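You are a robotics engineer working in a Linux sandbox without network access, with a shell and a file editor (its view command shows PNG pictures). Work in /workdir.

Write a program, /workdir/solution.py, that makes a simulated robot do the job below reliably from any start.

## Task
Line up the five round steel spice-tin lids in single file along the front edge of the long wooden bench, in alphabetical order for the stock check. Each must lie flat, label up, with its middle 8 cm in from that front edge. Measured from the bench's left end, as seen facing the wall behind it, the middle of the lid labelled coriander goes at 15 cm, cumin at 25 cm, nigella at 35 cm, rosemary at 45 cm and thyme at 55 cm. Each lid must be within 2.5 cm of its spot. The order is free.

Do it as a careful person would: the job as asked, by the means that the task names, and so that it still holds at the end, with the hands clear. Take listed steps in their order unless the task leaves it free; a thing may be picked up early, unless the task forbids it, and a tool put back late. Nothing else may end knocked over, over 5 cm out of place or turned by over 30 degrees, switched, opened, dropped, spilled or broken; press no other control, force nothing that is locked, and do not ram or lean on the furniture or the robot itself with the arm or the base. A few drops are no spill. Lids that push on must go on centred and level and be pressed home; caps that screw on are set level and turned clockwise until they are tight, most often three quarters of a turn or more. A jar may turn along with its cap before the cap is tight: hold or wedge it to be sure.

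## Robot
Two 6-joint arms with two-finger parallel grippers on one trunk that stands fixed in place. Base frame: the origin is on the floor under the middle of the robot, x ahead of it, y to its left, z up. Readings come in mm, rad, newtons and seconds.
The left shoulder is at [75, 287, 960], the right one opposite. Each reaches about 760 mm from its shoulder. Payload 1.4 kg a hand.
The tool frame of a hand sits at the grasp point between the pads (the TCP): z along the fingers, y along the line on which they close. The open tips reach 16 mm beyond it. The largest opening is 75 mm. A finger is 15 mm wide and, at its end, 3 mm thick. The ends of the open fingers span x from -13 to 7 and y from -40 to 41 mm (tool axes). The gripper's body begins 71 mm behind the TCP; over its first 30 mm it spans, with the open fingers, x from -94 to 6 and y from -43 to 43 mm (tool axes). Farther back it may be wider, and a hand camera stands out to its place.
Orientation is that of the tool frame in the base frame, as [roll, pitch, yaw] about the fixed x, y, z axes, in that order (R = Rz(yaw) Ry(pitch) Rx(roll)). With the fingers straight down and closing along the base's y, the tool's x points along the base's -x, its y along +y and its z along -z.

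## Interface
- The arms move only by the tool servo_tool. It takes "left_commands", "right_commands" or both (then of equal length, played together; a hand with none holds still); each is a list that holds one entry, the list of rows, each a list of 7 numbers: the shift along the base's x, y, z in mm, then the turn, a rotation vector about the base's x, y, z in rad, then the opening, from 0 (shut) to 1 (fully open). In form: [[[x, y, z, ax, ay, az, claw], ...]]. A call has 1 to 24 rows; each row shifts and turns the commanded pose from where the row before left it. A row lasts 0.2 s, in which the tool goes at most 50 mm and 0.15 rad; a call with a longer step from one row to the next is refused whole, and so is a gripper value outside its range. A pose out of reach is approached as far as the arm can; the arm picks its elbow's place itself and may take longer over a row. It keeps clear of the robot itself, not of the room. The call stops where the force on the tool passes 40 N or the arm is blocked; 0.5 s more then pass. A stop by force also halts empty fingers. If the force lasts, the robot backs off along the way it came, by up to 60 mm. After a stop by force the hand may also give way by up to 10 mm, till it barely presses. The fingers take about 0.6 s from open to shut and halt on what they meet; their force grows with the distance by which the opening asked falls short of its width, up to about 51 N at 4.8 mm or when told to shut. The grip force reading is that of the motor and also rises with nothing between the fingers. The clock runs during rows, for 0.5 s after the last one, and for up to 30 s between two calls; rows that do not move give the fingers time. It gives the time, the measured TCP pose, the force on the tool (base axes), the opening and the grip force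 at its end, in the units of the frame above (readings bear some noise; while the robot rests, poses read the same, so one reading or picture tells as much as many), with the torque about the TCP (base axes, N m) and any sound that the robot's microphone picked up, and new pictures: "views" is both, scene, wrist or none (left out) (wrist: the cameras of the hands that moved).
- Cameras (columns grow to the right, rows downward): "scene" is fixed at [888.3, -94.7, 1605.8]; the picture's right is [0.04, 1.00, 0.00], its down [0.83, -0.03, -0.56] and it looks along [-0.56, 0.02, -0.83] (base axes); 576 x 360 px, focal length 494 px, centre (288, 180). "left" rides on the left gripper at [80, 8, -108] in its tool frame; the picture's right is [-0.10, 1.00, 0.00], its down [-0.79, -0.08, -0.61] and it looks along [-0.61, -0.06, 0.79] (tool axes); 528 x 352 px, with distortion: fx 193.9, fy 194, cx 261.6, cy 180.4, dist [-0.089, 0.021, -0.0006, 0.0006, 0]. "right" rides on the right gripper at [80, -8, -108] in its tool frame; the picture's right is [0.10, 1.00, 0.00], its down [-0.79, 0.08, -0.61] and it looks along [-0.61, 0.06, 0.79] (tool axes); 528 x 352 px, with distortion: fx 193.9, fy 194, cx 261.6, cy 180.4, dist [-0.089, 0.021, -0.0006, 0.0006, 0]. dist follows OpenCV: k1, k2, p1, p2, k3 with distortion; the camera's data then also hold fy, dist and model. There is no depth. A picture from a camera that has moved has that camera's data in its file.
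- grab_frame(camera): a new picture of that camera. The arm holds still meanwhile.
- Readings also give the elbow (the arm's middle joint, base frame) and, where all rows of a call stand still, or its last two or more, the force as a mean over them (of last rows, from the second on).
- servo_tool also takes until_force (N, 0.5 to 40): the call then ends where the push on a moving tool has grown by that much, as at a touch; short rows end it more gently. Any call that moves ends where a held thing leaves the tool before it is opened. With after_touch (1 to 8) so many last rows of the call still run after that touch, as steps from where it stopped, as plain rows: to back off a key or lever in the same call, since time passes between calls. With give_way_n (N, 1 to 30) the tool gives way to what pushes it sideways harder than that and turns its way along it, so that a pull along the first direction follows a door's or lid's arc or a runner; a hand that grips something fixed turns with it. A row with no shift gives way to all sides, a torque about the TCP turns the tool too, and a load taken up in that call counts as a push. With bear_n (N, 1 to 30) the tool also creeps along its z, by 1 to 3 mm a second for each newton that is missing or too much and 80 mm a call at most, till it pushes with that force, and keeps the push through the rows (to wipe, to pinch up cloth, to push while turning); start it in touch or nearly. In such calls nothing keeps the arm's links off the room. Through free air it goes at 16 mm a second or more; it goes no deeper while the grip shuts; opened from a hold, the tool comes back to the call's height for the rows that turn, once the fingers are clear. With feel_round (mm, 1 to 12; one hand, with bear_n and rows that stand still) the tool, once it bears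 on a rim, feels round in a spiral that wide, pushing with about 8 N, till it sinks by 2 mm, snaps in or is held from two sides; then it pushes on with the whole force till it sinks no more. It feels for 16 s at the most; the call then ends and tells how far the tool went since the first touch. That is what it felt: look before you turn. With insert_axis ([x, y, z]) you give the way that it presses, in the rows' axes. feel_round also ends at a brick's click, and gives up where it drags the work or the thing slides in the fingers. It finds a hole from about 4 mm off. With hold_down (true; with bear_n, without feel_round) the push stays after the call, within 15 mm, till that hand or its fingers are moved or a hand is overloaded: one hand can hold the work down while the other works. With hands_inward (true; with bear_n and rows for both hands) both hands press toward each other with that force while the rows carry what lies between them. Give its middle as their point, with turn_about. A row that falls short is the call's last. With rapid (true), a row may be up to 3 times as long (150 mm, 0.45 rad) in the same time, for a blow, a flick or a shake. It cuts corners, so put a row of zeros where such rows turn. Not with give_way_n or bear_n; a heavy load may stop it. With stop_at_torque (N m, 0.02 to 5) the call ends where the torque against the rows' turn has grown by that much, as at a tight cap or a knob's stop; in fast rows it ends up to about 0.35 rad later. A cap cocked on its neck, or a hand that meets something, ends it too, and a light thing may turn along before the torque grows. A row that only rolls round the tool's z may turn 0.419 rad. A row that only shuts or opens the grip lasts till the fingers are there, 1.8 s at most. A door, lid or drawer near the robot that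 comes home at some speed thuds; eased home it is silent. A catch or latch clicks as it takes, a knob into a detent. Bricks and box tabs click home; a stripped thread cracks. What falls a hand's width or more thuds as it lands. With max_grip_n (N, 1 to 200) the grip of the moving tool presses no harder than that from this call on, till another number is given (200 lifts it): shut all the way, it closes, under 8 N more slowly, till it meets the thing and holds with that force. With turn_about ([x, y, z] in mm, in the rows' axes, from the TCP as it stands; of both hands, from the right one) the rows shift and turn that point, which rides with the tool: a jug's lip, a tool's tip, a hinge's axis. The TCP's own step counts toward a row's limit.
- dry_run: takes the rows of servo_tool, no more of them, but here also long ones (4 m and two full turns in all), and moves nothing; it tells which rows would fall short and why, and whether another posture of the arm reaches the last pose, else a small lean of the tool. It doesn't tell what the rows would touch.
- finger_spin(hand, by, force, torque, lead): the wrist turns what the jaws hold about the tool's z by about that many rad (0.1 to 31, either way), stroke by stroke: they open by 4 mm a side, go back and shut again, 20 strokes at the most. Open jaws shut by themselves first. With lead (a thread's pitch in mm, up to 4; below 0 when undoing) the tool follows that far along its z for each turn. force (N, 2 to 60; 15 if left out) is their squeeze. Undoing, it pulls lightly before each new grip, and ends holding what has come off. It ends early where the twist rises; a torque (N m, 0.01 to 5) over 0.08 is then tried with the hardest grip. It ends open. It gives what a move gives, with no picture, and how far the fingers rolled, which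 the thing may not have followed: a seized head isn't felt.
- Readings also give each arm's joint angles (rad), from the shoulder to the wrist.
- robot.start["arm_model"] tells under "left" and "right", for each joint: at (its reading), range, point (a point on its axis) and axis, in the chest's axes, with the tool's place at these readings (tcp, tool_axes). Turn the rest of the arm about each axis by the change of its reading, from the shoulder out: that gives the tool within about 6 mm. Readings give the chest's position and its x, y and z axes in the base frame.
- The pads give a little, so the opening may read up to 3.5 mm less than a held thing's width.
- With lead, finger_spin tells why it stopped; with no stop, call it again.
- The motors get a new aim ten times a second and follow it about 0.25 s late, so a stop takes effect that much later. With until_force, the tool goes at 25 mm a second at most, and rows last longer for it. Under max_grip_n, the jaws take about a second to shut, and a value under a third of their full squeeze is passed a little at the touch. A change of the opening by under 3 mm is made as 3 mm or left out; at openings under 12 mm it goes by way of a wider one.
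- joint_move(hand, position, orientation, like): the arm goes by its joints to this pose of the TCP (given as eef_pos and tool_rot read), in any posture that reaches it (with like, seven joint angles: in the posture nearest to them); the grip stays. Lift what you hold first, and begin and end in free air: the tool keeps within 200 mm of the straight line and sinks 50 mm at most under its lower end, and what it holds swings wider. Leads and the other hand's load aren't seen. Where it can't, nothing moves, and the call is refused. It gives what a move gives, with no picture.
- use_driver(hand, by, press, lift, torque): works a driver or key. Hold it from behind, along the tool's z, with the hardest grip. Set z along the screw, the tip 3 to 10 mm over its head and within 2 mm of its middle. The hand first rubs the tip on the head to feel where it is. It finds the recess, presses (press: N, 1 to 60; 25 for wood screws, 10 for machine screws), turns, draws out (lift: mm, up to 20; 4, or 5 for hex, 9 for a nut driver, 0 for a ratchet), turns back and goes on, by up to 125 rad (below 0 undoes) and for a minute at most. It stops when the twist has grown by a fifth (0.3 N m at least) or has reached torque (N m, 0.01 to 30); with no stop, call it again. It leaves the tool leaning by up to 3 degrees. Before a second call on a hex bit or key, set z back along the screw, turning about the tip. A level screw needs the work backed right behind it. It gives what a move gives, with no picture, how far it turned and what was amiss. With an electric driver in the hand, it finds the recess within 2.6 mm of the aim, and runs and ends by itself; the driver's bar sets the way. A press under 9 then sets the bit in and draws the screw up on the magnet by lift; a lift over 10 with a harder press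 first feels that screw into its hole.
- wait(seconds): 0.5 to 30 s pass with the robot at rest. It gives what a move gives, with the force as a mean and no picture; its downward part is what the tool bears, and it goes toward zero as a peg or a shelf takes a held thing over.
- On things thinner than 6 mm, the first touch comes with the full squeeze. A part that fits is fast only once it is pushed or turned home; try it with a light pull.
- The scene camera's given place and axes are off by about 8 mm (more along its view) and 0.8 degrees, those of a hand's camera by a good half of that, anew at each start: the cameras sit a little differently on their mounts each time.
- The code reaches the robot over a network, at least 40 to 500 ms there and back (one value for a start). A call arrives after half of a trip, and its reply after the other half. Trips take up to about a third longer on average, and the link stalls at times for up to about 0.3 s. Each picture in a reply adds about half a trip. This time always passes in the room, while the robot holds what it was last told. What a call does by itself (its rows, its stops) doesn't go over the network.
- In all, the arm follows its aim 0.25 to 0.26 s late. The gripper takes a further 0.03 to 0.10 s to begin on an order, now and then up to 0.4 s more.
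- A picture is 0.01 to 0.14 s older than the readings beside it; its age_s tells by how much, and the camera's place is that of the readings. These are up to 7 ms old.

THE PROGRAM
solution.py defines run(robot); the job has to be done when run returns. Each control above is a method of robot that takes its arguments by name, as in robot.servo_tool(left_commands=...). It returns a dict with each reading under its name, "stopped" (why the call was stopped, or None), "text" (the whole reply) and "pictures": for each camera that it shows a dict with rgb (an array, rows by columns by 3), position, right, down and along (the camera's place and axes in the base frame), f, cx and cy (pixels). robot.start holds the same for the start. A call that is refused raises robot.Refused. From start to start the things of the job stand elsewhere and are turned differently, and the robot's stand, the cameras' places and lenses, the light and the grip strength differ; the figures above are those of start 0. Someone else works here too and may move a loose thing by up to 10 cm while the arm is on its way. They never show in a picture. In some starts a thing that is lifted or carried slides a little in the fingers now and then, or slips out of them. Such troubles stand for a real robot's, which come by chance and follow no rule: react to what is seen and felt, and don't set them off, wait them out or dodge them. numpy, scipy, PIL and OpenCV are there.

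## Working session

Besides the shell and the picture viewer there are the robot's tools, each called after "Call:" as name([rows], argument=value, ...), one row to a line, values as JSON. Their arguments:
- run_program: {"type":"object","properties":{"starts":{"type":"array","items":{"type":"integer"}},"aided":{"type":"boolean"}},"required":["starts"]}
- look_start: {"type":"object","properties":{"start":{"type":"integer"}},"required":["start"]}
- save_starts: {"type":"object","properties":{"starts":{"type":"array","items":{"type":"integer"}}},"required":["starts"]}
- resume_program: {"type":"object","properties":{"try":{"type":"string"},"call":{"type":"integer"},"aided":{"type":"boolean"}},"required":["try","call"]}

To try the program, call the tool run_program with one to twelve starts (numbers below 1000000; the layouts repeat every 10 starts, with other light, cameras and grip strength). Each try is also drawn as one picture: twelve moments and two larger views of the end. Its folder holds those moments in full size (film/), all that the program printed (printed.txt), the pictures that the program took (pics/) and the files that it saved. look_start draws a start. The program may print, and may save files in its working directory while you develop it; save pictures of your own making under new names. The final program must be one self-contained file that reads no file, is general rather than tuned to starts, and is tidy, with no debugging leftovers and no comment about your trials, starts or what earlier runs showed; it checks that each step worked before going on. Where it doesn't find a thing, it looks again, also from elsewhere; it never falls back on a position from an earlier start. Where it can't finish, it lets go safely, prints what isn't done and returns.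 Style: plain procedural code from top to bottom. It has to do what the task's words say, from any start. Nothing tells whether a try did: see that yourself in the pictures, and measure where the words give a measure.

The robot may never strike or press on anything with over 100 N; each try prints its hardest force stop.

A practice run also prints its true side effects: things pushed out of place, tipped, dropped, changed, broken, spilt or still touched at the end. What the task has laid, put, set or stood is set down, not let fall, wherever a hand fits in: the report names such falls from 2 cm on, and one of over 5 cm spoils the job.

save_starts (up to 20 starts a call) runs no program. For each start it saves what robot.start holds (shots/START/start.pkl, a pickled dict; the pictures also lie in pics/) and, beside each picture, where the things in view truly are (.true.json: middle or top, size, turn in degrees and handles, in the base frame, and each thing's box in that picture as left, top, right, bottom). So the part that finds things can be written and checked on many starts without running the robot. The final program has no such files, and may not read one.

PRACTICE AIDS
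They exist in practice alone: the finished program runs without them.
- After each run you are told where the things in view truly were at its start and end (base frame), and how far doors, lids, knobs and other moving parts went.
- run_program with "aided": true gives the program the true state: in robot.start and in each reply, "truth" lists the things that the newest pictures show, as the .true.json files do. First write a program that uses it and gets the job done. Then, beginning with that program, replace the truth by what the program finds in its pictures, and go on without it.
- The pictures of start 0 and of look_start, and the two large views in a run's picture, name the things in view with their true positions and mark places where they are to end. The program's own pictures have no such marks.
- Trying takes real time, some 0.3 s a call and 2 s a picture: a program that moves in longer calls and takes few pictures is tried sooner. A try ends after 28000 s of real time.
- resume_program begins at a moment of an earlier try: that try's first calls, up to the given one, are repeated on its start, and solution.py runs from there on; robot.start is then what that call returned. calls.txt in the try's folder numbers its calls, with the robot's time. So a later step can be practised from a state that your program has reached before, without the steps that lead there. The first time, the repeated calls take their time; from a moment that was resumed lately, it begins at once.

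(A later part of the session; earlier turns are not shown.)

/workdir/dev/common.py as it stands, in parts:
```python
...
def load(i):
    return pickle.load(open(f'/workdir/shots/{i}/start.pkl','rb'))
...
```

```bash
cd /workdir && cp dev/final_v6.py solution.py; grep -v "   move\|fingers" runs/032_start2108/debug.txt | cut -c1-330
```

```text
first 824.8652029552875 ros(593,-209|0.53 0.94 0.90) cum(573,-19|0.57 0.93 0.86) cor(534,-126|0.52 0.91 0.89) thy(545,-410|0.44 0.91 0.83) nig(535,-293|0.47 0.92 0.85)
  lock_on 4
 14.7   view r links 4 shift [-2.   7.5 -7.1] twist [-0.9  4.5 -3.9] tipcam [  3.1 -16.  140.5] cor(519,-113|0.38 0.92 0.90) nig(522,-283|0.52 0.95 0.90) cum(556,0|0.26 0.86 0.81) thy(531,-395|0.50 0.86 0.86)
 28.6   view r links 5 shift [-9.9 16.  -6.8] twist [ 0.5  3.6 -2.9] tipcam [  3.5 -17.  141.6] cor(519,-111|0.47 0.95 0.90) nig(521,-281|0.73 0.94 0.89) thy(532,-398|0.66 0.94 0.89) cum(556,-1|0.30 0.90 0.86) ros(578,-196|0.44 0.95 0.92)
  lock_on 4
 40.9   view l links 4 shift [-12.2  10.4  -1.6] twist [-0.8  1.4 -7.9] tipcam [ -3.2 -19.8 141.1] cum(557,-3|0.43 0.97 0.94) ros(578,-195|0.32 0.94 0.92) cor(519,-113|0.47 0.98 0.95) nig(521,-281|0.34 0.93 0.91)
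 55.5   view l links 4 shift [-15.3  11.2  -5.7] twist [-0.3  1.3 -7.4] tipcam [ -3.2 -19.9 141.1] ros(578,-194|0.32 0.94 0.92) cum(557,-3|0.54 0.97 0.93) cor(519,-113|0.57 0.98 0.93) ros(521,-281|0.34 0.86 0.85)
  front_edge [347.9 340.6]
 73.3   view l links 2 shift [-6.6  5.4 -1.4] twist [ 1.   0.5 -8.1] tipcam [ -3.2 -19.8 141.6] cor(527,-122|0.39 0.92 0.90) cum(565,-12|0.53 0.97 0.94)
  front_edge [349.5 345.8]
  left_end 332.783068537138
  left_end None
 78.5   view l links 2 shift [-8.2  3.7 -0.7] twist [ 0.5  0.5 -7.4] tipcam [ -3.2 -19.8 141.5] cor(527,-121|0.36 0.95 0.93) ros(587,-205|0.24 0.88 0.84)
  left_end 331.283068537138
 78.5 BEARINGS True top 817.2930409962253 corner [342.3 332. ] angle 0.6270829677916056
 85.1   scene ros(587,-205|0.52 0.93 0.90) cum(565,-12|0.55 0.93 0.86) thy(539,-407|0.44 0.91 0.83) cor(526,-121|0.51 0.91 0.89) nig(528,-289|0.46 0.90 0.84)
 85.1 SURVEY cum(565,-12 miss 169 lead 2.2) cor(526,-121 miss 321 lead 3.0) nig(528,-289 miss 291 lead 3.2) ros(587,-205 miss 182 lead 2.0) thy(539,-407 miss 220 lead 2.0)
 85.1 PLAN ('cumin', 'right', 7, array([32. , 29.7, 46.4]), array([425.1,  82.9]), 19.0)
 94.4   view r links 3 shift [-3.  -5.9 -7. ] twist [ 1.   3.9 -2.7] tipcam [  3.2 -16.4 140.8] cum(565,-12|0.50 0.94 0.92) cor(527,-121|1.14 0.97 0.89) ros(586,-205|0.72 0.97 0.92)
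 97.9   view r links 2 shift [-3.1 -6.6 -7.8] twist [ 1.2  3.9 -2.7] tipcam [  3.2 -16.5 140.7] cum(565,-12|0.49 0.95 0.91) cor(527,-121|1.31 0.91 0.83)
 97.9   scene ros(587,-205|0.52 0.94 0.90) thy(540,-407|0.44 0.91 0.83) nig(528,-289|0.46 0.91 0.85) cum(566,-11|0.55 0.93 0.87) cor(526,-121|0.51 0.90 0.89)
  have_shifted False
119.2 CARRY cumin True
125.9   scene ros(587,-205|0.52 0.93 0.89) cum(427,84|0.47 0.91 0.86) cor(526,-121|0.51 0.91 0.90) thy(540,-407|0.44 0.91 0.82) nig(528,-289|0.46 0.91 0.84)
125.9 SURVEY cum(427,84 miss 2 lead 5.1) cor(526,-121 miss 321 lead 5.5) ros(587,-205 miss 182 lead 3.9) nig(528,-289 miss 291 lead 4.2) thy(540,-407 miss 220 lead 3.9)
125.9 PLAN ('nigella', 'right', 8, array([32. ,  1.3, 37.7]), array([ 427.5, -142.1,  426.1,  -17.1]), 19.0)
133.3   view r links 3 shift [-2.8  3.9 -6.3] twist [ 0.8  3.8 -2.5] tipcam [  3.2 -16.5 140.8] thy(539,-407|0.43 0.97 0.91) nig(529,-290|0.54 0.96 0.90) cor(526,-121|0.38 0.88 0.82)
138.4   view r links 3 shift [-4.6  5.9 -5.5] twist [ 1.1  4.1 -2.3] tipcam [  3.2 -16.4 140.8] thy(540,-409|0.40 0.96 0.91) nig(529,-289|0.53 0.96 0.90) cor(526,-121|0.32 0.82 0.75)
141.6   view r links 2 shift [-4.8  7.1 -5.8] twist [ 1.3  3.9 -2.2] tipcam [  3.2 -16.4 140.8] thy(540,-409|0.41 0.96 0.90) nig(528,-289|0.53 0.96 0.90)
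141.6   scene ros(587,-205|0.52 0.94 0.89) cum(427,84|0.47 0.92 0.86) cor(526,-121|0.51 0.91 0.90) thy(540,-407|0.44 0.91 0.83) nig(528,-290|0.46 0.92 0.83)
  have_shifted False
165.1 CARRY nigella True
171.6   scene ros(587,-205|0.52 0.94 0.90) cum(427,84|0.47 0.92 0.86) cor(526,-121|0.51 0.91 0.90) nig(429,-20|0.46 0.87 0.83) thy(539,-407|0.44 0.92 0.83)
171.6 SURVEY nig(429,-20 miss 4 lead 8.1) thy(539,-407 miss 220 lead 6.3) cor(526,-121 miss 321 lead 5.5) cum(427,84 miss 2 lead 5.1) ros(587,-205 miss 182 lead 5.1)
171.6 PLAN ('thyme', 'right', 6, array([ 32. , -12.6,  12.7]), array([ 428.3, -217.1]), 19.0)
178.9   view r links 2 shift [-3.3 10.4 -6.6] twist [ 1.   4.  -1.8] tipcam [  3.2 -16.4 140.8] thy(539,-408|0.56 0.97 0.90) ros(587,-204|0.34 0.88 0.84)
182.1   view r links 2 shift [-4.   9.9 -6.3] twist [ 0.6  4.  -2.1] tipcam [  3.1 -16.5 140.8] thy(539,-408|0.52 0.96 0.91) ros(588,-203|0.27 0.81 0.78)
182.1   scene ros(587,-205|0.52 0.93 0.90) cum(427,84|0.47 0.92 0.86) cor(526,-121|0.51 0.91 0.89) nig(429,-20|0.46 0.87 0.83) ros(535,-403|0.44 0.67 0.63)
  have_shifted False
203.4 CARRY thyme True
207.6   scene ros(587,-205|0.52 0.93 0.89) cum(427,84|0.47 0.92 0.85) cor(526,-121|0.51 0.91 0.89) nig(429,-20|0.46 0.87 0.83) thy(428,-217|0.43 0.84 0.82)
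207.6 SURVEY thy(428,-217 miss 0 lead 8.3) ros(587,-205 miss 182 lead 5.1) nig(429,-20 miss 4 lead 8.1) cor(526,-121 miss 321 lead 5.5) cum(427,84 miss 2 lead 5.1)
207.6 PLAN ('coriander', 'left', 22, array([ 37.2, -42.1, -17.8]), array([524.5, 134. , 424. , 182.9]), 19.0)
218.4   view l links 2 shift [-8.8  7.8 -3.3] twist [-0.   1.1 -6.9] tipcam [ -3.2 -19.8 141.5] cor(527,-121|0.50 0.97 0.93) thy(428,-218|0.38 0.97 0.88)
222.1   view l links 2 shift [-9.  12.  -4.9] twist [ 0.   0.5 -7. ] tipcam [ -3.2 -20.2 141.7] thy(427,-219|0.32 0.96 0.84) cor(527,-121|0.44 0.93 0.91)
226.8   view l links 2 shift [-8.2 11.4 -4.2] twist [-0.3  0.9 -7. ] tipcam [ -3.2 -20.2 141.7] thy(427,-218|0.34 0.96 0.85) cor(527,-121|0.47 0.92 0.90)
226.8   scene ros(587,-205|0.52 0.94 0.90) cum(427,84|0.47 0.92 0.88) nig(429,-20|0.46 0.87 0.83) cum(427,-219|0.43 0.69 0.63)
  have_shifted False
256.9 CARRY coriander True
261.8   scene cor(418,183|0.46 0.93 0.90) ros(587,-205|0.52 0.93 0.89) nig(413,-9|0.45 0.91 0.86) cum(424,88|0.46 0.89 0.85) thy(428,-217|0.43 0.84 0.82)
261.8 SURVEY thy(428,-217 miss 0 lead 9.5) cor(418,183 miss 6 lead 6.6) ros(587,-205 miss 182 lead 5.1) nig(413,-9 miss 15 lead 8.1) cum(424,88 miss 6 lead 5.1)
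261.8 PLAN ('nigella', 'right', 6, array([32. , 39.5, 37.7]), array([426.1, -17.1]), 19.0)
270.9   view r links 1 shift [ 0.9 -7.3 -9.5] twist [ 1.4  3.3 -2.6] tipcam [  3.1 -16.5 140.8] nig(413,-10|0.55 0.97 0.90)
276.3   view r links 1 shift [ 0.4 -6.9 -9.2] twist [ 1.6  2.9 -2.7] tipcam [  3.1 -16.5 140.8] nig(413,-10|0.52 0.96 0.90)
276.3   scene nig(414,-9|0.45 0.94 0.87) ros(587,-205|0.52 0.93 0.89) cor(418,183|0.46 0.93 0.90) cum(424,88|0.46 0.89 0.85) thy(428,-217|0.43 0.83 0.81)
  have_shifted False
294.5 CARRY nigella True
301.0   scene ros(587,-205|0.52 0.94 0.90) cor(418,183|0.46 0.93 0.90) nig(427,-15|0.46 0.92 0.85) cum(424,88|0.46 0.90 0.85) thy(428,-217|0.43 0.84 0.80)
301.0 SURVEY nig(427,-15 miss 3 lead 10.2) thy(428,-217 miss 0 lead 9.5) cor(418,183 miss 6 lead 6.6) ros(587,-205 miss 182 lead 5.1) cum(424,88 miss 6 lead 5.1)
301.0 PLAN ('rosemary', 'right', 7, array([32. , 10.2, 26.5]), array([ 427.2, -117.1]), 19.0)
309.1   view r links 1 shift [-4.1  1.4 -5.7] twist [ 1.4  4.3 -2.5] tipcam [  3.1 -16.4 140.8] ros(587,-205|0.54 0.98 0.96)
312.9   view r links 1 shift [-3.9  1.  -6.5] twist [ 0.9  4.2 -2.1] tipcam [  3.1 -16.4 140.8] ros(587,-205|0.51 0.98 0.95)
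312.9   scene ros(587,-205|0.52 0.94 0.90) cor(418,183|0.46 0.93 0.90) nig(427,-15|0.46 0.92 0.85) cum(424,88|0.46 0.90 0.85) thy(427,-216|0.43 0.85 0.82)
  have_shifted False
331.9 CARRY rosemary True
336.7   scene nig(427,-15|0.46 0.93 0.86) cor(418,183|0.46 0.93 0.89) ros(426,-118|0.45 0.90 0.88) cum(424,88|0.46 0.90 0.85) thy(428,-217|0.43 0.84 0.81)
336.7 SURVEY ros(426,-118 miss 1 lead 7.9) nig(427,-15 miss 3 lead 11.8) thy(428,-217 miss 0 lead 11.5) cor(418,183 miss 6 lead 7.9) cum(424,88 miss 6 lead 8.5)
344.7   view l links 2 shift [-10.3   1.2  -1.7] twist [-0.2 -0.2 -7.6] tipcam [ -3.2 -20.1 141.7] cor(418,182|0.86 0.94 0.90) cum(423,90|0.63 0.93 0.89)
356.9   view r links 2 shift [ 0.4 -6.8 -6.6] twist [ 2.7  3.4 -2.6] tipcam [  3.5 -17.1 141.9] nig(427,-15|0.76 0.94 0.86) ros(426,-117|1.08 0.94 0.91)
360.8   view r links 4 shift [-1.8 -1.  -5.2] twist [ 1.7  3.  -2.5] tipcam [  3.5 -17.1 142. ] nig(427,-15|0.44 0.95 0.90) thy(428,-216|0.82 0.95 0.86) cum(423,86|0.31 0.79 0.78) ros(426,-118|0.64 0.87 0.83)
368.1   scene cor(418,183|0.46 0.93 0.89) nig(427,-15|0.46 0.92 0.85) cum(424,88|0.46 0.90 0.84) ros(426,-118|0.45 0.89 0.88) thy(428,-217|0.43 0.84 0.81)
368.1 SURVEY ros(426,-118 miss 1 lead 8.8) nig(427,-15 miss 3 lead 14.4) cum(424,88 miss 6 lead 10.4) thy(428,-217 miss 0 lead 13.6) cor(418,183 miss 6 lead 8.8)
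```

```bash
cd /workdir && awk '$1>=207 && $1<=262' runs/032_start2108/debug.txt | cut -c1-170; ls runs/032_start2108/film runs/032_start2108/pics | grep png | tr '\n' ' '; cat runs/032_start2108/pics/000_left.json | head -c 900
```

```text
207.6    move r 6 [ 234.3 -479.4  150. ] err [-0.1  0.1 -1.7] F [-0.2, 1.5, -1.4] w 75.0 
207.6   scene ros(587,-205|0.52 0.93 0.89) cum(427,84|0.47 0.92 0.85) cor(526,-121|0.51 0.91 0.89) nig(429,-20|0.46 0.87 0.83) thy(428,-217|0.43 0.84 0.82)
207.6 SURVEY thy(428,-217 miss 0 lead 8.3) ros(587,-205 miss 182 lead 5.1) nig(429,-20 miss 4 lead 8.1) cor(526,-121 miss 321 lead 5.5) cum(427,84 miss 2 lead 5.1)
207.6 PLAN ('coriander', 'left', 22, array([ 37.2, -42.1, -17.8]), array([524.5, 134. , 424. , 182.9]), 19.0)
218.4    move l 5 [495.2 -93.1  62. ] err [ 0.8 -0.   4.4] F [-2.2, 1.5, -0.5] w 75.0 
218.4   view l links 2 shift [-8.8  7.8 -3.3] twist [-0.   1.1 -6.9] tipcam [ -3.2 -19.8 141.5] cor(527,-121|0.50 0.97 0.93) thy(428,-218|0.38 0.97 0.88)
222.1    move l 1 [ 507.5 -103.8   25. ] err [1.5 0.3 0.4] F [1.9, -1.1, 1.8] w 75.0 
222.1   view l links 2 shift [-9.  12.  -4.9] twist [ 0.   0.5 -7. ] tipcam [ -3.2 -20.2 141.7] thy(427,-219|0.32 0.96 0.84) cor(527,-121|0.44 0.93 0.91)
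225.7    move l 1 [ 508.2 -103.5   25. ] err [-1.   1.7 -0.2] F [-7.2, 6.5, -0.3] w 75.0 
226.8    move l 1 [ 508.2 -103.5   25. ] err [ 0.1  0.7 -0.2] F [-5.5, 6.3, 0.1] w 75.0 
226.8   view l links 2 shift [-8.2 11.4 -4.2] twist [-0.3  0.9 -7. ] tipcam [ -3.2 -20.2 141.7] thy(427,-218|0.34 0.96 0.85) cor(527,-121|0.47 0.92 0.90)
226.8   scene ros(587,-205|0.52 0.94 0.90) cum(427,84|0.47 0.92 0.88) nig(429,-20|0.46 0.87 0.83) cum(427,-219|0.43 0.69 0.63)
234.8    move l 1 [ 525.7 -119.9    7. ] err [-0.7  0.   0.8] F [-3.9, 3.9, 0.8] w 75.0 
236.0    move l 1 [ 525.7 -119.9    5. ] err [ 0.4 -0.3  0.9] F [-2.9, 2.4, 0.7] w 75.0 
237.7    fingers 0.0 67.4 21.7 tip [ 527.9 -121.     3.4] 
239.0    move l 1 [ 527.9 -121.    19. ] err [-6.4 -0.7 -4.3] F [-2.9, 2.4, 0.3] w 67.4 
239.9    move l 1 [ 527.9 -121.    19. ] err [-6.2 -0.8 -4. ] F [-2.7, 2.0, 0.7] w 67.4 
241.1    move l 1 [ 527.9 -121.    19. ] err [-4.  -1.2 -3.4] F [-0.7, 1.4, -0.1] w 67.4 
242.1    move l 2 [424.3 182.8  19. ] err [ 185.4 -251.   -14.2] F [-4.8, 3.3, -0.7] w 67.4 
251.9    move l 1 [424.3 182.8  19. ] err [2.6 1.2 7. ] F [3.2, -1.1, -1.2] w 67.4 
254.0    move l 1 [424.3 182.8   1.9] err [2.2 0.7 8.1] F [-0.4, -0.1, 2.3] w 67.4 
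255.3    move l 1 [424.3 182.8   1.9] err [-0.  -0.   1.9] F [-5.1, 0.7, 3.5] w 67.4 
256.9    fingers 1.0 75.0 0.0 tip [424.5 181.8   3.9] 
256.9 CARRY coriander True
261.8    move l 6 [234.3 479.2 150. ] err [-1.5  1.9 -6. ] F [-3.6, -2.2, -1.0] w 75.0 
261.8   scene cor(418,183|0.46 0.93 0.90) ros(587,-205|0.52 0.93 0.89) nig(413,-9|0.45 0.91 0.86) cum(424,88|0.46 0.89 0.85) thy(428,-217|0.43 0.84 0.82)
261.8 SURVEY thy(428,-217 miss 0 lead 9.5) cor(418,183 miss 6 lead 6.6) ros(587,-205 miss 182 lead 5.1) nig(413,-9 miss 15 lead 8.1) cum(424,88 miss 6 lead 5.1)
261.8 PLAN ('nigella', 'right', 6, array([32. , 39.5, 37.7]), array([426.1, -17.1]), 19.0)
00_0s.png 01_36s.png 02_79s.png 03_100s.png 04_125s.png 05_144s.png 06_172s.png 07_208s.png 08_242s.png 09_277s.png 10_332s.png 11_369s.png 000_left.png 000_right.png 000_scene.png 001_scene.png 005_right.png 008_right.png 013_left.png 016_left.png 019_left.png 022_left.png 025_scene.png 028_right.png 030_right.png 031_scene.png 048_scene.png 051_right.png 054_right.png 057_right.png 058_scene.png 074_scene.png 076_right.png 079_right.png 080_scene.png 093_scene.png 096_left.png 099_left.png 102_left.png 103_scene.png 119_scene.png 121_right.png 126_right.png 127_scene.png 140_scene.png 142_right.png 145_right.png 146_scene.png 157_scene.png 159_left.png 163_right.png 165_right.png 167_scene.png {"position": [186.7, 68.1, 1097.9], "right": [0.1041, 0.9946, 0.0007], "down": [0.7834, -0.0824, 0.616], "along": [0.6127, -0.0636, -0.7878], "f": 193.9, "cx": 261.6, "cy": 180.4, "fy": 194.0, "dist": [-0.089, 0.021, -0.0006, 0.0006, 0], "model": "radial", "age_s": 0.042}
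```

View /workdir/runs/032_start2108/film.png

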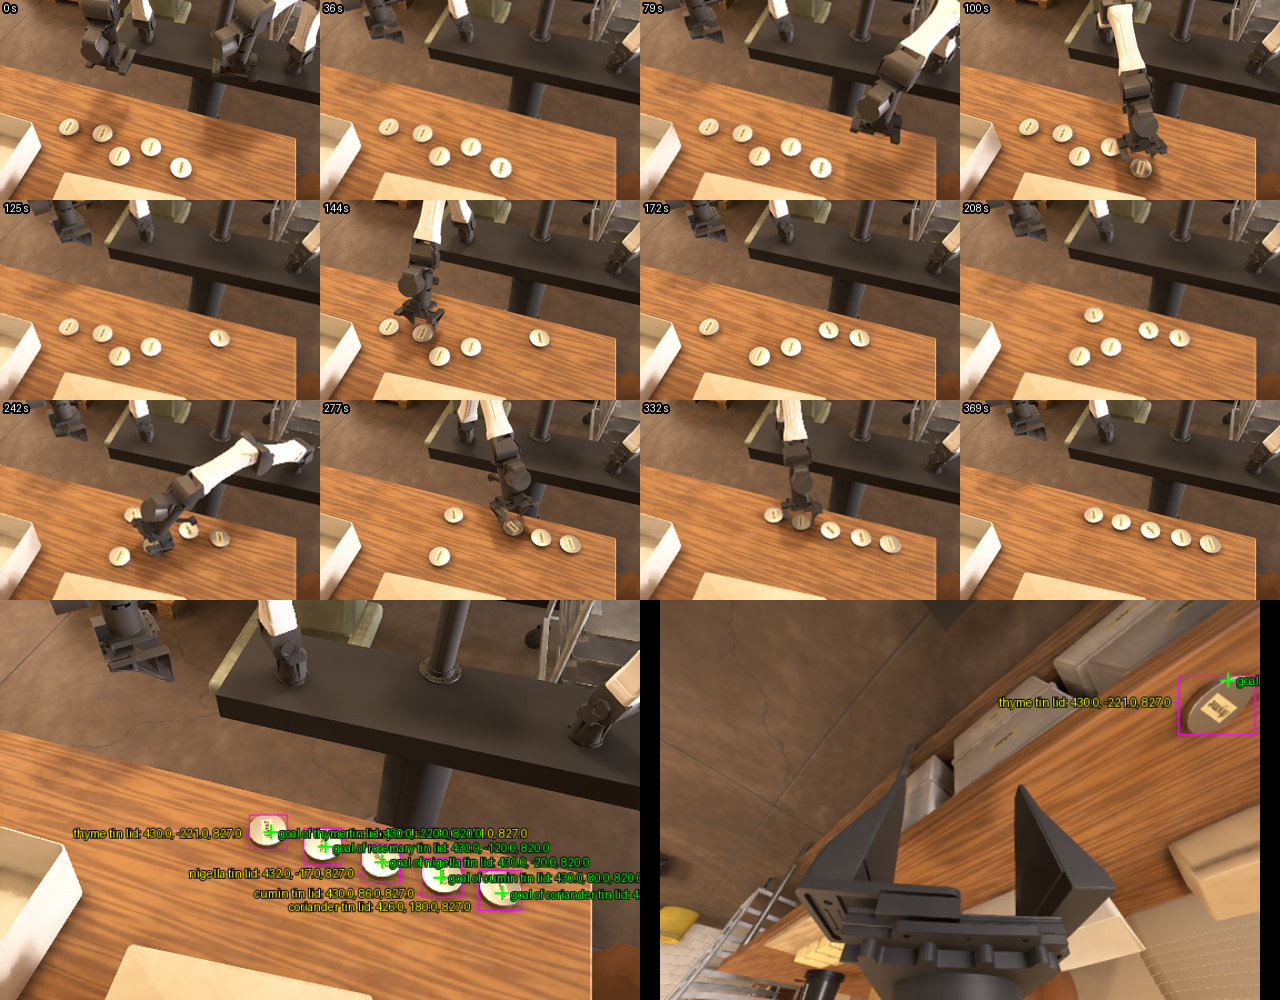

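```bash
cd /workdir && awk '$2>=236 && $2<=256' runs/032_start2108/calls.txt; cat > solution.py <<'E'
def run(robot):
    print(robot.start["text"][:1800]); print(repr(robot.start["stopped"])); print([k for k in robot.start])
E
```

```text
83 236.0 s servo_tool
84 237.7 s servo_tool
85 239.0 s servo_tool
86 239.9 s servo_tool
87 241.1 s servo_tool
88 242.1 s servo_tool
89 247.6 s servo_tool
90 251.9 s servo_tool
91 254.0 s servo_tool
92 255.3 s servo_tool
```

Call:
resume_program(try="runs/032_start2108", call=88, aided=true)

```text
start 2108: the program ran to its end; ended at 242 s after 0 calls; force stops 0; side effects: coriander tin/cap is still touched; picture: runs/033_start2108/film.png
truly, at the start (base frame, mm): coriander tin lid middle [530.0, -125.0, 827.0], turned 180.0 degrees; long bench top [480.0, -500.0, 820.0], turned 180.0 degrees; cumin tin lid middle [570.0, -15.0, 827.0], turned 180.0 degrees; nigella tin lid middle [530.0, -295.0, 827.0], turned 180.0 degrees; rosemary tin lid middle [590.0, -210.0, 827.0], turned 180.0 degrees; thyme tin lid middle [540.0, -415.0, 827.0], turned 180.0 degrees
truly, at the end (base frame, mm): coriander tin lid middle [525.0, -119.0, 828.0], turned 180.0 degrees; long bench top [480.0, -500.0, 820.0], turned 180.0 degrees; cumin tin lid middle [433.0, 81.0, 827.0], turned -163.0 degrees; nigella tin lid middle [434.0, -23.0, 827.0], turned -144.0 degrees; rosemary tin lid middle [590.0, -210.0, 827.0], turned 180.0 degrees; thyme tin lid middle [430.0, -221.0, 827.0], turned -154.0 degrees; white dough box lid middle [620.0, 7.0, 609.0], turned -90.0 degrees; seed box middle [820.0, -135.0, 863.0], turned -85.0 degrees; seed box lid middle [820.0, -135.0, 899.0], turned -85.0 degrees; white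 dough box middle [620.0, 7.0, 513.0], turned -90.0 degrees; white dough box lid middle [620.0, -474.0, 609.0], turned -88.0 degrees
time: 242.1
left_eef_pos: [528.9, -122.8, 843.6]
left_tool_rot: [3.065, 0.632, 2.262]
left_force: [-4.8, 3.6, -1.4]
left_wrist_torque: [-0.04, -0.06, 0.04]
left_gripper_width: 67.4
left_grasp_force: 22.0
left_joint angles: [0.74, 1.283, 0.0, 0.417, 0.806, 1.566, -0.112]
left_elbow: [262.1, 115.8, 1035.1]
left hand out of reach, approached as far as the arm can: row 1 (row 1: joint 3 at its end (1 is at the shoulder); short by 8.0 mm and 0.0 rad)
right_eef_pos: [234.0, -490.9, 985.5]
right_tool_rot: [3.133, 0.064, 2.297]
right_force: [1.5, -1.7, 0.1]
right_wrist_torque: [-0.06, -0.01, -0.03]
right_gripper_width: 75.0
right_grasp_force: 0.1
right_joint angles: [-0.838, 0.054, 0.0, 1.737, 1.285, 1.562, 0.005]
right_elbow: [83.0, -326.0, 1224.1]
left joints allow a turn about the tool's z of: [0.175, -0.349]
chest position: [0.1, -0.1, 959.8]
chest axes: [[1.0, 0.0, 0.0], [0.0, 1.0, 0.0], [0.0, 0.0, 1.0]]
None
['stopped', 'text', 'time', 'left_eef_pos', 'left_tool_rot', 'left_force', 'left_wrist_torque', 'left_gripper_width', 'left_grasp_force', 'left_joint angles', 'left_elbow', 'left hand out of reach, approached as far as the arm can', 'right_eef_pos', 'right_tool_rot', 'right_force', 'right_wrist_torque', 'right_gripper_width', 'right_grasp_force', 'right_joint angles', 'right_elbow', "left joints allow a turn about the tool's z of", 'chest position', 'chest axes', 'truth', 'pictures', 'arm_model']
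```

```bash
cd /workdir && cp dev/final_v6.py solution.py; cat runs/033_start2108/printed.txt
```

```text
time: 242.1
left_eef_pos: [528.9, -122.8, 843.6]
left_tool_rot: [3.065, 0.632, 2.262]
left_force: [-4.8, 3.6, -1.4]
left_wrist_torque: [-0.04, -0.06, 0.04]
left_gripper_width: 67.4
left_grasp_force: 22.0
left_joint angles: [0.74, 1.283, 0.0, 0.417, 0.806, 1.566, -0.112]
left_elbow: [262.1, 115.8, 1035.1]
left hand out of reach, approached as far as the arm can: row 1 (row 1: joint 3 at its end (1 is at the shoulder); short by 8.0 mm and 0.0 rad)
right_eef_pos: [234.0, -490.9, 985.5]
right_tool_rot: [3.133, 0.064, 2.297]
right_force: [1.5, -1.7, 0.1]
right_wrist_torque: [-0.06, -0.01, -0.03]
right_gripper_width: 75.0
right_grasp_force: 0.1
right_joint angles: [-0.838, 0.054, 0.0, 1.737, 1.285, 1.562, 0.005]
right_elbow: [83.0, -326.0, 1224.1]
left joints allow a turn about the tool's z of: [0.175, -0.349]
chest position: [0.1, -0.1, 959.8]
chest axes: [[1.0, 0.0, 0.0], [0.0, 1.0, 0.0], [0.0, 0.0, 1.0]]
None
['stopped', 'text', 'time', 'left_eef_pos', 'left_tool_rot', 'left_force', 'left_wrist_torque', 'left_gripper_width', 'left_grasp_force', 'left_joint angles', 'left_elbow', 'left hand out of reach, approached as far as the arm can', 'right_eef_pos', 'right_tool_rot', 'right_force', 'right_wrist_torque', 'right_gripper_width', 'right_grasp_force', 'right_joint angles', 'right_elbow', "left joints allow a turn about the tool's z of", 'chest position', 'chest axes', 'truth', 'pictures', 'arm_model']
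```

```bash
cd /workdir && python3 - <<'E'
import glob,re,collections
n=0;tot=0
for f in sorted(glob.glob('runs/0[1-3]*/debug.txt')):
    L=open(f).read().split('\n')
    for i,l in enumerate(L):
        m=re.search(r'move (\w) (\d+) \[(.*?)\] err \[(.*?)\] F \[(.*?)\] w (\S+) ?(.*)',l)
        if m:
            tot+=1
            e=[float(x) for x in m.group(4).split()]
            if max(map(abs,e))>22 and not m.group(7).strip() and float(m.group(6))>1:
                n+=1;print(f[5:-10],l[:120])
print(n,tot)
E
python3 - <<'E'
import pickle
s=pickle.load(open('/workdir/shots/1000/start.pkl','rb'))
print(s['arm_model']['left']['range'])
E
```

```text
010_start100 163.6    move l 2 [424.6 138.9  19. ] err [109.4  -1.7 -11.5] F [0.9, -1.2, -0.2] w 64.4 
010_start104 168.8    move r 5 [ 234.2 -479.2  150. ] err [-15.8  -7.4 -26.2] F [-1.1, 0.2, -0.1] w 75.0 
010_start106 257.9    move r 6 [ 234.2 -479.3  150. ] err [-28.  -31.6 -53.7] F [-1.2, 2.7, -1.4] w 75.0 
012_start120 108.3    move r 1 [ 661.1 -178.2  160. ] err [  0.8   0.2 -23.6] F [1.6, 0.7, -2.0] w 74.9 
012_start120 114.0    move r 1 [ 678.3 -374.2  110. ] err [ 1.7 -1.2 23.5] F [-7.8, 0.6, -0.9] w 74.9 
012_start120 117.4    move r 1 [ 658.5 -371.8  160. ] err [ -1.4   0.6 -22.6] F [-1.4, -0.1, -2.0] w 74.9 
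012_start123 196.6    move r 1 [ 678.5 -318.4  110. ] err [ 1.8 -0.3 24. ] F [-8.9, 0.2, -2.9] w 74.9 
012_start123 266.4    move r 1 [ 678.5 -318.4  160. ] err [ -1.6   0.8 -25.9] F [-0.8, 0.4, -1.6] w 74.9 
012_start127 142.9    move l 1 [627.5 102.6 160. ] err [  0.9   1.8 -22.1] F [-0.9, 0.7, -2.5] w 75.1 
013_start108 192.9    move r 8 [ 234.  -479.4  150. ] err [  5.8 -27.6 -47.5] F [-2.3, 2.6, -0.8] w 75.1 
013_start108 277.7    move r 8 [ 234.  -479.4  150. ] err [  1.4  -7.8 -27. ] F [1.5, -0.5, 1.6] w 75.1 
013_start108 347.6    move r 7 [ 234.  -479.4  150. ] err [ -4.4 -21.8 -35.5] F [-0.9, -1.1, 0.1] w 75.1 
014_start36 110.7    move r 1 [ 235.9 -372.7   19. ] err [24.3 20.6  9.4] F [3.5, -0.5, 1.1] w 67.5 
014_start36 111.6    move r 1 [ 235.9 -372.7   19. ] err [24.2 20.5  9.4] F [2.4, 0.9, 0.0] w 67.5 
014_start36 112.5    move r 1 [ 235.9 -372.7   19. ] err [24.2 20.5  9.4] F [2.5, 0.9, 0.0] w 67.5 
014_start36 113.4    move r 1 [ 235.9 -372.7   19. ] err [24.2 20.5  9.3] F [2.2, 0.4, 0.2] w 67.5 
014_start36 114.2    move r 1 [ 235.9 -372.7    3.6] err [24.1 20.4 24.8] F [1.8, 1.1, -0.2] w 67.5 
014_start36 115.1    move r 1 [ 235.9 -372.7    3.6] err [24.1 20.4 24.8] F [2.8, 1.1, 0.4] w 67.5 
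014_start36 116.0    move r 1 [ 235.9 -372.7    3.6] err [24.  20.4 24.7] F [2.6, 1.1, -0.2] w 67.5 
014_start36 116.9    move r 1 [ 235.9 -372.7    3.6] err [24.  20.4 24.7] F [3.0, 0.0, 0.2] w 67.5 
014_start36 117.8    move r 1 [ 235.9 -372.7    3.6] err [23.9 20.4 24.7] F [2.9, 1.0, 0.1] w 67.5 
014_start36 120.0    move r 5 [ 234.1 -479.4  150. ] err [ -62.6  103.3 -122.4] F [0.4, 0.9, 0.8] w 75.0 
014_start36 120.8    move r 5 [ 234.1 -479.4  150. ] err [ -62.7  103.2 -122.4] F [0.8, 0.4, -0.9] w 75.0 
014_start36 121.7    move r 5 [ 234.1 -479.4  150. ] err [ -62.7  103.2 -122.5] F [1.2, 0.3, 0.8] w 75.0 
014_start36 126.0    move r 1 [ 237.1 -354.3   75. ] err [ 28.5   0.1 -47.5] F [0.2, 0.4, 0.3] w 75.0 
014_start36 132.8    move r 1 [ 267.2 -373.2  110. ] err [ -2.9  10.6 -82.7] F [0.4, 0.9, 0.6] w 75.0 
014_start36 137.7    move r 1 [ 267.2 -373.2  160. ] err [  -3.    10.6 -132.7] F [0.4, 0.3, 0.4] w 75.0 
014_start36 214.7    move r 7 [ 234.1 -479.4  150. ] err [-220.   202.2 -122.6] F [0.8, -1.3, -1.3] w 75.0 
014_start36 215.6    move r 7 [ 234.1 -479.4  150. ] err [-219.9  202.3 -122.5] F [-0.1, -2.1, -1.2] w 75.0 
014_start36 216.5    move r 7 [ 234.1 -479.4  150. ] err [-220.   202.4 -122.5] F [0.9, -0.5, -2.5] w 75.0 
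014_start36 220.1    move r 1 [ 211.3 -191.5   75. ] err [ 18.4   0.3 -47.3] F [0.4, -0.4, -1.8] w 75.0 
014_start36 223.0    move r 1 [ 267.2 -373.2  110. ] err [-41.1 192.9 -82.2] F [0.6, -1.1, -0.7] w 75.0 
014_start36 227.7    move r 1 [ 267.2 -373.2  160. ] err [ -41.1  192.9 -132. ] F [0.5, -0.8, -1.4] w 75.0 
014_start36 232.2    move r 1 [ 267.2 -573.2  110. ] err [-41.  393.1 -81.8] F [0.5, -1.4, -1.8] w 75.0 
014_start36 236.1    move r 1 [ 267.2 -573.2  160. ] err [ -40.9  393.2 -131.7] F [0.4, -0.8, -0.8] w 75.0 
014_start36 239.1    move r 1 [ 267.2 -173.2  110. ] err [-40.9  -7.6 -81.6] F [-1.0, 0.5, -4.1] w 75.0 
014_start36 241.8    move r 1 [ 267.2 -173.2  160. ] err [ -41.4   -7.9 -131.5] F [1.0, -0.3, -2.6] w 75.0 
014_start36 244.4    move r 7 [ 234.1 -479.4  150. ] err [-220.2  202.1 -121.3] F [0.4, -1.5, -1.5] w 75.0 
014_start36 245.3    move r 7 [ 234.1 -479.4  150. ] err [-220.2  202.1 -121.3] F [0.3, -1.8, -0.6] w 75.0 
014_start36 246.2    move r 7 [ 234.1 -479.4  150. ] err [-220.2  202.1 -121.2] F [-0.3, -0.3, -1.5] w 75.0 
014_start36 255.3    move r 7 [ 234.1 -479.4  150. ] err [-220.3  202.6 -120.6] F [0.3, -0.4, -1.1] w 75.0 
014_start36 256.2    move r 7 [ 234.1 -479.4  150. ] err [-220.3  202.6 -120.5] F [-0.3, 0.1, -2.0] w 75.0 
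014_start36 257.1    move r 7 [ 234.1 -479.4  150. ] err [-220.3  202.6 -120.5] F [0.1, -0.9, -1.0] w 75.0 
014_start36 261.4    move r 7 [ 234.1 -479.4  150. ] err [-220.3  202.8 -120.4] F [0.4, -1.7, -1.3] w 75.0 
014_start36 262.2    move r 7 [ 234.1 -479.4  150. ] err [-220.3  202.8 -120.3] F [0.7, 0.0, -0.6] w 75.0 
014_start36 263.1    move r 7 [ 234.1 -479.4  150. ] err [-220.2  202.8 -120.3] F [0.7, -0.5, -0.4] w 75.0 
014_start36 296.2    move r 7 [ 234.1 -479.4  150. ] err [-220.4  203.4 -119.9] F [0.6, -0.6, -0.3] w 75.0 
014_start36 297.1    move r 7 [ 234.1 -479.4  150. ] err [-220.4  203.4 -119.9] F [0.1, -0.2, -0.3] w 75.0 
014_start36 297.9    move r 7 [ 234.1 -479.4  150. ] err [-220.3  203.7 -119.8] F [0.8, 0.3, -0.6] w 75.0 
014_start36 300.9    move r 7 [ 234.1 -479.4  150. ] err [-220.2  203.7 -119.8] F [0.3, -1.2, -1.3] w 75.0 
014_start36 301.8    move r 7 [ 234.1 -479.4  150. ] err [-220.2  203.7 -119.8] F [-0.7, -0.8, 0.1] w 75.0 
014_start36 302.7    move r 7 [ 234.1 -479.4  150. ] err [-220.3  203.8 -119.8] F [0.7, 0.6, -0.3] w 75.0 
014_start36 317.1    move r 1 [ 267.2 -373.2  110. ] err [-40.3 193.8 -79.6] F [0.3, 0.2, -0.5] w 75.0 
014_start36 320.4    move r 1 [ 267.2 -373.2  160. ] err [ -40.3  193.8 -129.6] F [0.2, -0.3, -1.5] w 75.0 
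014_start36 323.8    move r 1 [ 267.2 -573.2  110. ] err [-40.3 393.9 -79.6] F [-0.1, -1.0, -0.7] w 75.0 
014_start36 328.6    move r 1 [ 267.2 -573.2  160. ] err [ -40.3  393.9 -129.5] F [0.5, 0.0, 0.5] w 75.0 
014_start36 474.3    move r 1 [ 234.8 -273.6   19. ] err [34.  14.1 11.6] F [1.9, 2.2, 0.0] w 65.4 
014_start36 475.2    move r 1 [ 234.8 -273.6   19. ] err [34.  14.1 11.5] F [1.8, 1.6, 1.6] w 65.4 
014_start36 476.1    move r 1 [ 234.8 -273.6   19. ] err [33.9 14.1 11.5] F [2.3, 2.0, 0.9] w 65.4 
014_start36 477.0    move r 1 [ 234.8 -273.6   19. ] err [33.9 14.  11.4] F [1.6, 1.9, 0.6] w 65.4 
014_start36 477.9    move r 1 [ 234.8 -273.6    1.8] err [33.9 14.  28.6] F [2.0, 1.6, 0.1] w 65.4 
014_start36 478.8    move r 1 [ 234.8 -273.6    1.8] err [33.8 14.1 28.5] F [1.8, 2.1, -0.2] w 65.4 
014_start36 479.6    move r 1 [ 234.8 -273.6    1.8] err [33.8 14.  28.5] F [1.5, 2.7, 0.9] w 65.4 
014_start36 480.5    move r 1 [ 234.8 -273.6    1.8] err [33.7 14.  28.4] F [1.3, 1.1, 0.3] w 65.4 
014_start36 481.4    move r 1 [ 234.8 -273.6    1.8] err [33.7 14.  28.4] F [1.7, 1.5, 0.4] w 65.4 
014_start36 483.7    move r 6 [ 234.1 -479.4  150. ] err [-139.5  178.4 -119.7] F [0.2, 1.5, -0.3] w 75.0 
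014_start36 484.6    move r 6 [ 234.1 -479.4  150. ] err [-139.5  178.4 -119.7] F [1.2, 0.8, -0.4] w 75.0 
014_start36 485.5    move r 6 [ 234.1 -479.4  150. ] err [-139.6  178.3 -119.7] F [0.6, 1.1, -0.3] w 75.0 
014_start36 487.2    move r 1 [ 239.1 -260.7   75. ] err [ 20.1  -0.3 -44.4] F [-0.6, 0.3, -1.9] w 75.0 
014_start36 492.2    move r 1 [ 267.2 -373.2  110. ] err [ -8.1 116.5 -79.1] F [-1.3, 1.3, -1.7] w 75.0 
014_start36 496.8    move r 1 [ 267.2 -373.2  160. ] err [  -7.9  116.5 -128.9] F [-0.8, 1.1, -1.4] w 75.0 
014_start36 500.6    move r 1 [ 267.2 -573.2  110. ] err [ -7.7 316.4 -78.7] F [-1.7, 0.6, -1.9] w 75.0 
014_start36 504.7    move r 1 [ 267.2 -573.2  160. ] err [  -7.5  316.4 -128.4] F [-0.7, 0.9, -1.7] w 75.0 
014_start36 509.6    move r 1 [ 267.2 -173.2  110. ] err [ -7.5 -83.6 -78. ] F [-1.3, 0.9, -1.4] w 75.0 
014_start36 513.6    move r 1 [ 267.2 -173.2  160. ] err [  -7.3  -83.6 -127.8] F [-1.1, 0.9, -1.6] w 75.0 
014_start36 518.7    move r 6 [ 234.1 -479.4  150. ] err [-141.6  173.8 -117.6] F [-1.5, 0.9, -1.9] w 75.0 
014_start36 519.6    move r 6 [ 234.1 -479.4  150. ] err [-141.6  173.8 -117.6] F [-0.7, 0.3, -0.9] w 75.0 
014_start36 520.5    move r 6 [ 234.1 -479.4  150. ] err [-141.6  173.8 -117.5] F [-1.3, 0.9, -0.5] w 75.0 
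014_start36 531.8    move r 6 [ 234.1 -479.4  150. ] err [-141.4  174.2 -117.1] F [-1.7, 1.5, -0.3] w 75.0 
014_start36 532.8    move r 6 [ 234.1 -479.4  150. ] err [-141.8  173.5 -118.1] F [-1.0, 1.2, -1.0] w 75.0 
014_start36 533.7    move r 6 [ 234.1 -479.4  150. ] err [-141.8  173.6 -118. ] F [-1.1, 1.1, -1.4] w 75.0 
014_start36 544.3    move r 1 [221.  -48.5  75. ] err [-153.7 -144.8  -42.3] F [-1.6, -2.0, -1.4] w 75.0 
014_start36 548.6    move r 1 [ 212.8 -190.7   75. ] err [  0.5 -80.7 -42.2] F [-0.7, -1.3, -1.2] w 75.0 
014_start36 552.6    move r 1 [ 207.4 -319.3   75. ] err [ 44.2  69.8 -42. ] F [-0.8, -1.8, 0.0] w 75.0 
014_start36 557.4    move r 6 [ 234.1 -479.4  150. ] err [-142.2  174.7 -116.9] F [-0.7, -1.1, -0.1] w 75.0 
014_start36 558.3    move r 6 [ 234.1 -479.4  150. ] err [-142.2  174.7 -116.8] F [-0.1, -1.8, 0.0] w 75.0 
014_start36 559.1    move r 6 [ 234.1 -479.4  150. ] err [-142.2  174.7 -116.8] F [-0.5, -1.0, -0.9] w 75.0 
014_start36 560.9    move r 1 [ 267.2 -373.2  110. ] err [ -6.8 117.5 -76.8] F [-1.2, -1.1, -0.3] w 75.0 
014_start36 565.0    move r 1 [ 267.2 -373.2  160. ] err [  -6.9  117.6 -127. ] F [-1.3, -0.9, -0.5] w 75.0 
014_start36 567.9    move r 1 [ 267.2 -573.2  110. ] err [ -6.8 317.6 -76.9] F [-0.2, -1.3, -0.3] w 75.0 
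014_start36 572.8    move r 1 [ 267.2 -573.2  160. ] err [  -6.8  317.7 -126.8] F [-0.7, -1.0, -0.1] w 75.0 
014_start36 576.3    move r 1 [ 267.2 -173.2  110. ] err [ -6.7 -82.3 -76.7] F [-0.5, -1.0, -0.3] w 75.0 
014_start36 580.9    move r 1 [ 267.2 -173.2  160. ] err [  -6.7  -82.2 -126.7] F [-0.4, 0.0, 0.6] w 75.0 
014_start36 584.9    move r 6 [ 234.1 -479.4  150. ] err [-142.3  175.  -116.6] F [-0.9, -1.0, -0.3] w 75.0 
014_start36 585.8    move r 6 [ 234.1 -479.4  150. ] err [-142.2  175.1 -116.6] F [-1.0, -0.4, -1.3] w 75.0 
014_start36 586.7    move r 6 [ 234.1 -479.4  150. ] err [-142.2  175.1 -116.6] F [-0.9, -1.0, -0.9] w 75.0 
014_start36 598.6    move r 6 [ 234.1 -479.4  150. ] err [-142.2  175.2 -116.3] F [0.0, -0.5, -1.1] w 75.0 
014_start36 599.5    move r 6 [ 234.1 -479.4  150. ] err [-142.2  175.2 -116.3] F [-0.6, -0.3, -0.4] w 75.0 
014_start36 600.4    move r 6 [ 234.1 -479.4  150. ] err [-142.2  175.2 -116.3] F [0.5, -1.4, -0.4] w 75.0 
014_start36 610.9    move r 6 [ 234.1 -479.4  150. ] err [-142.2  175.3 -116.2] F [0.0, -0.3, -0.8] w 75.0 
014_start36 611.8    move r 6 [ 234.1 -479.4  150. ] err [-142.2  175.3 -116.2] F [-1.3, -1.4, -0.7] w 75.0 
014_start36 612.6    move r 6 [ 234.1 -479.4  150. ] err [-142.2  175.3 -116.2] F [-0.3, -1.7, -0.7] w 75.0 
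024_start136 119.4    move r 6 [ 234.3 -479.3  150. ] err [-11.5 -14.6 -27.6] F [-1.6, 1.8, -1.7] w 74.9 
024_start139 233.4    move l 7 [234.2 479.2 150. ] err [ -7.4  25.4 -39.5] F [-1.3, -1.0, -0.3] w 75.0 
026_start142 480.6    move l 2 [484.4 -74.2  19. ] err [ 22.5 109.5 -15.2] F [-2.2, 1.0, -0.1] w 65.6 
026_start143 286.3    move r 7 [ 234.  -479.4  150. ] err [ -2.5 -12.8 -25.6] F [-2.5, 2.2, -2.5] w 74.6 
032_start2108 242.1    move l 2 [424.3 182.8  19. ] err [ 185.4 -251.   -14.2] F [-4.8, 3.3, -0.7] w 67.4 
107 10715
[[-2.58309, 3.01942], [-1.53589, 2.05949], [0.0, 0.0], [0.03491, 3.05433], [-1.53589, 1.53589], [0.03491, 3.10669], [-2.05949, 2.05949]]
```

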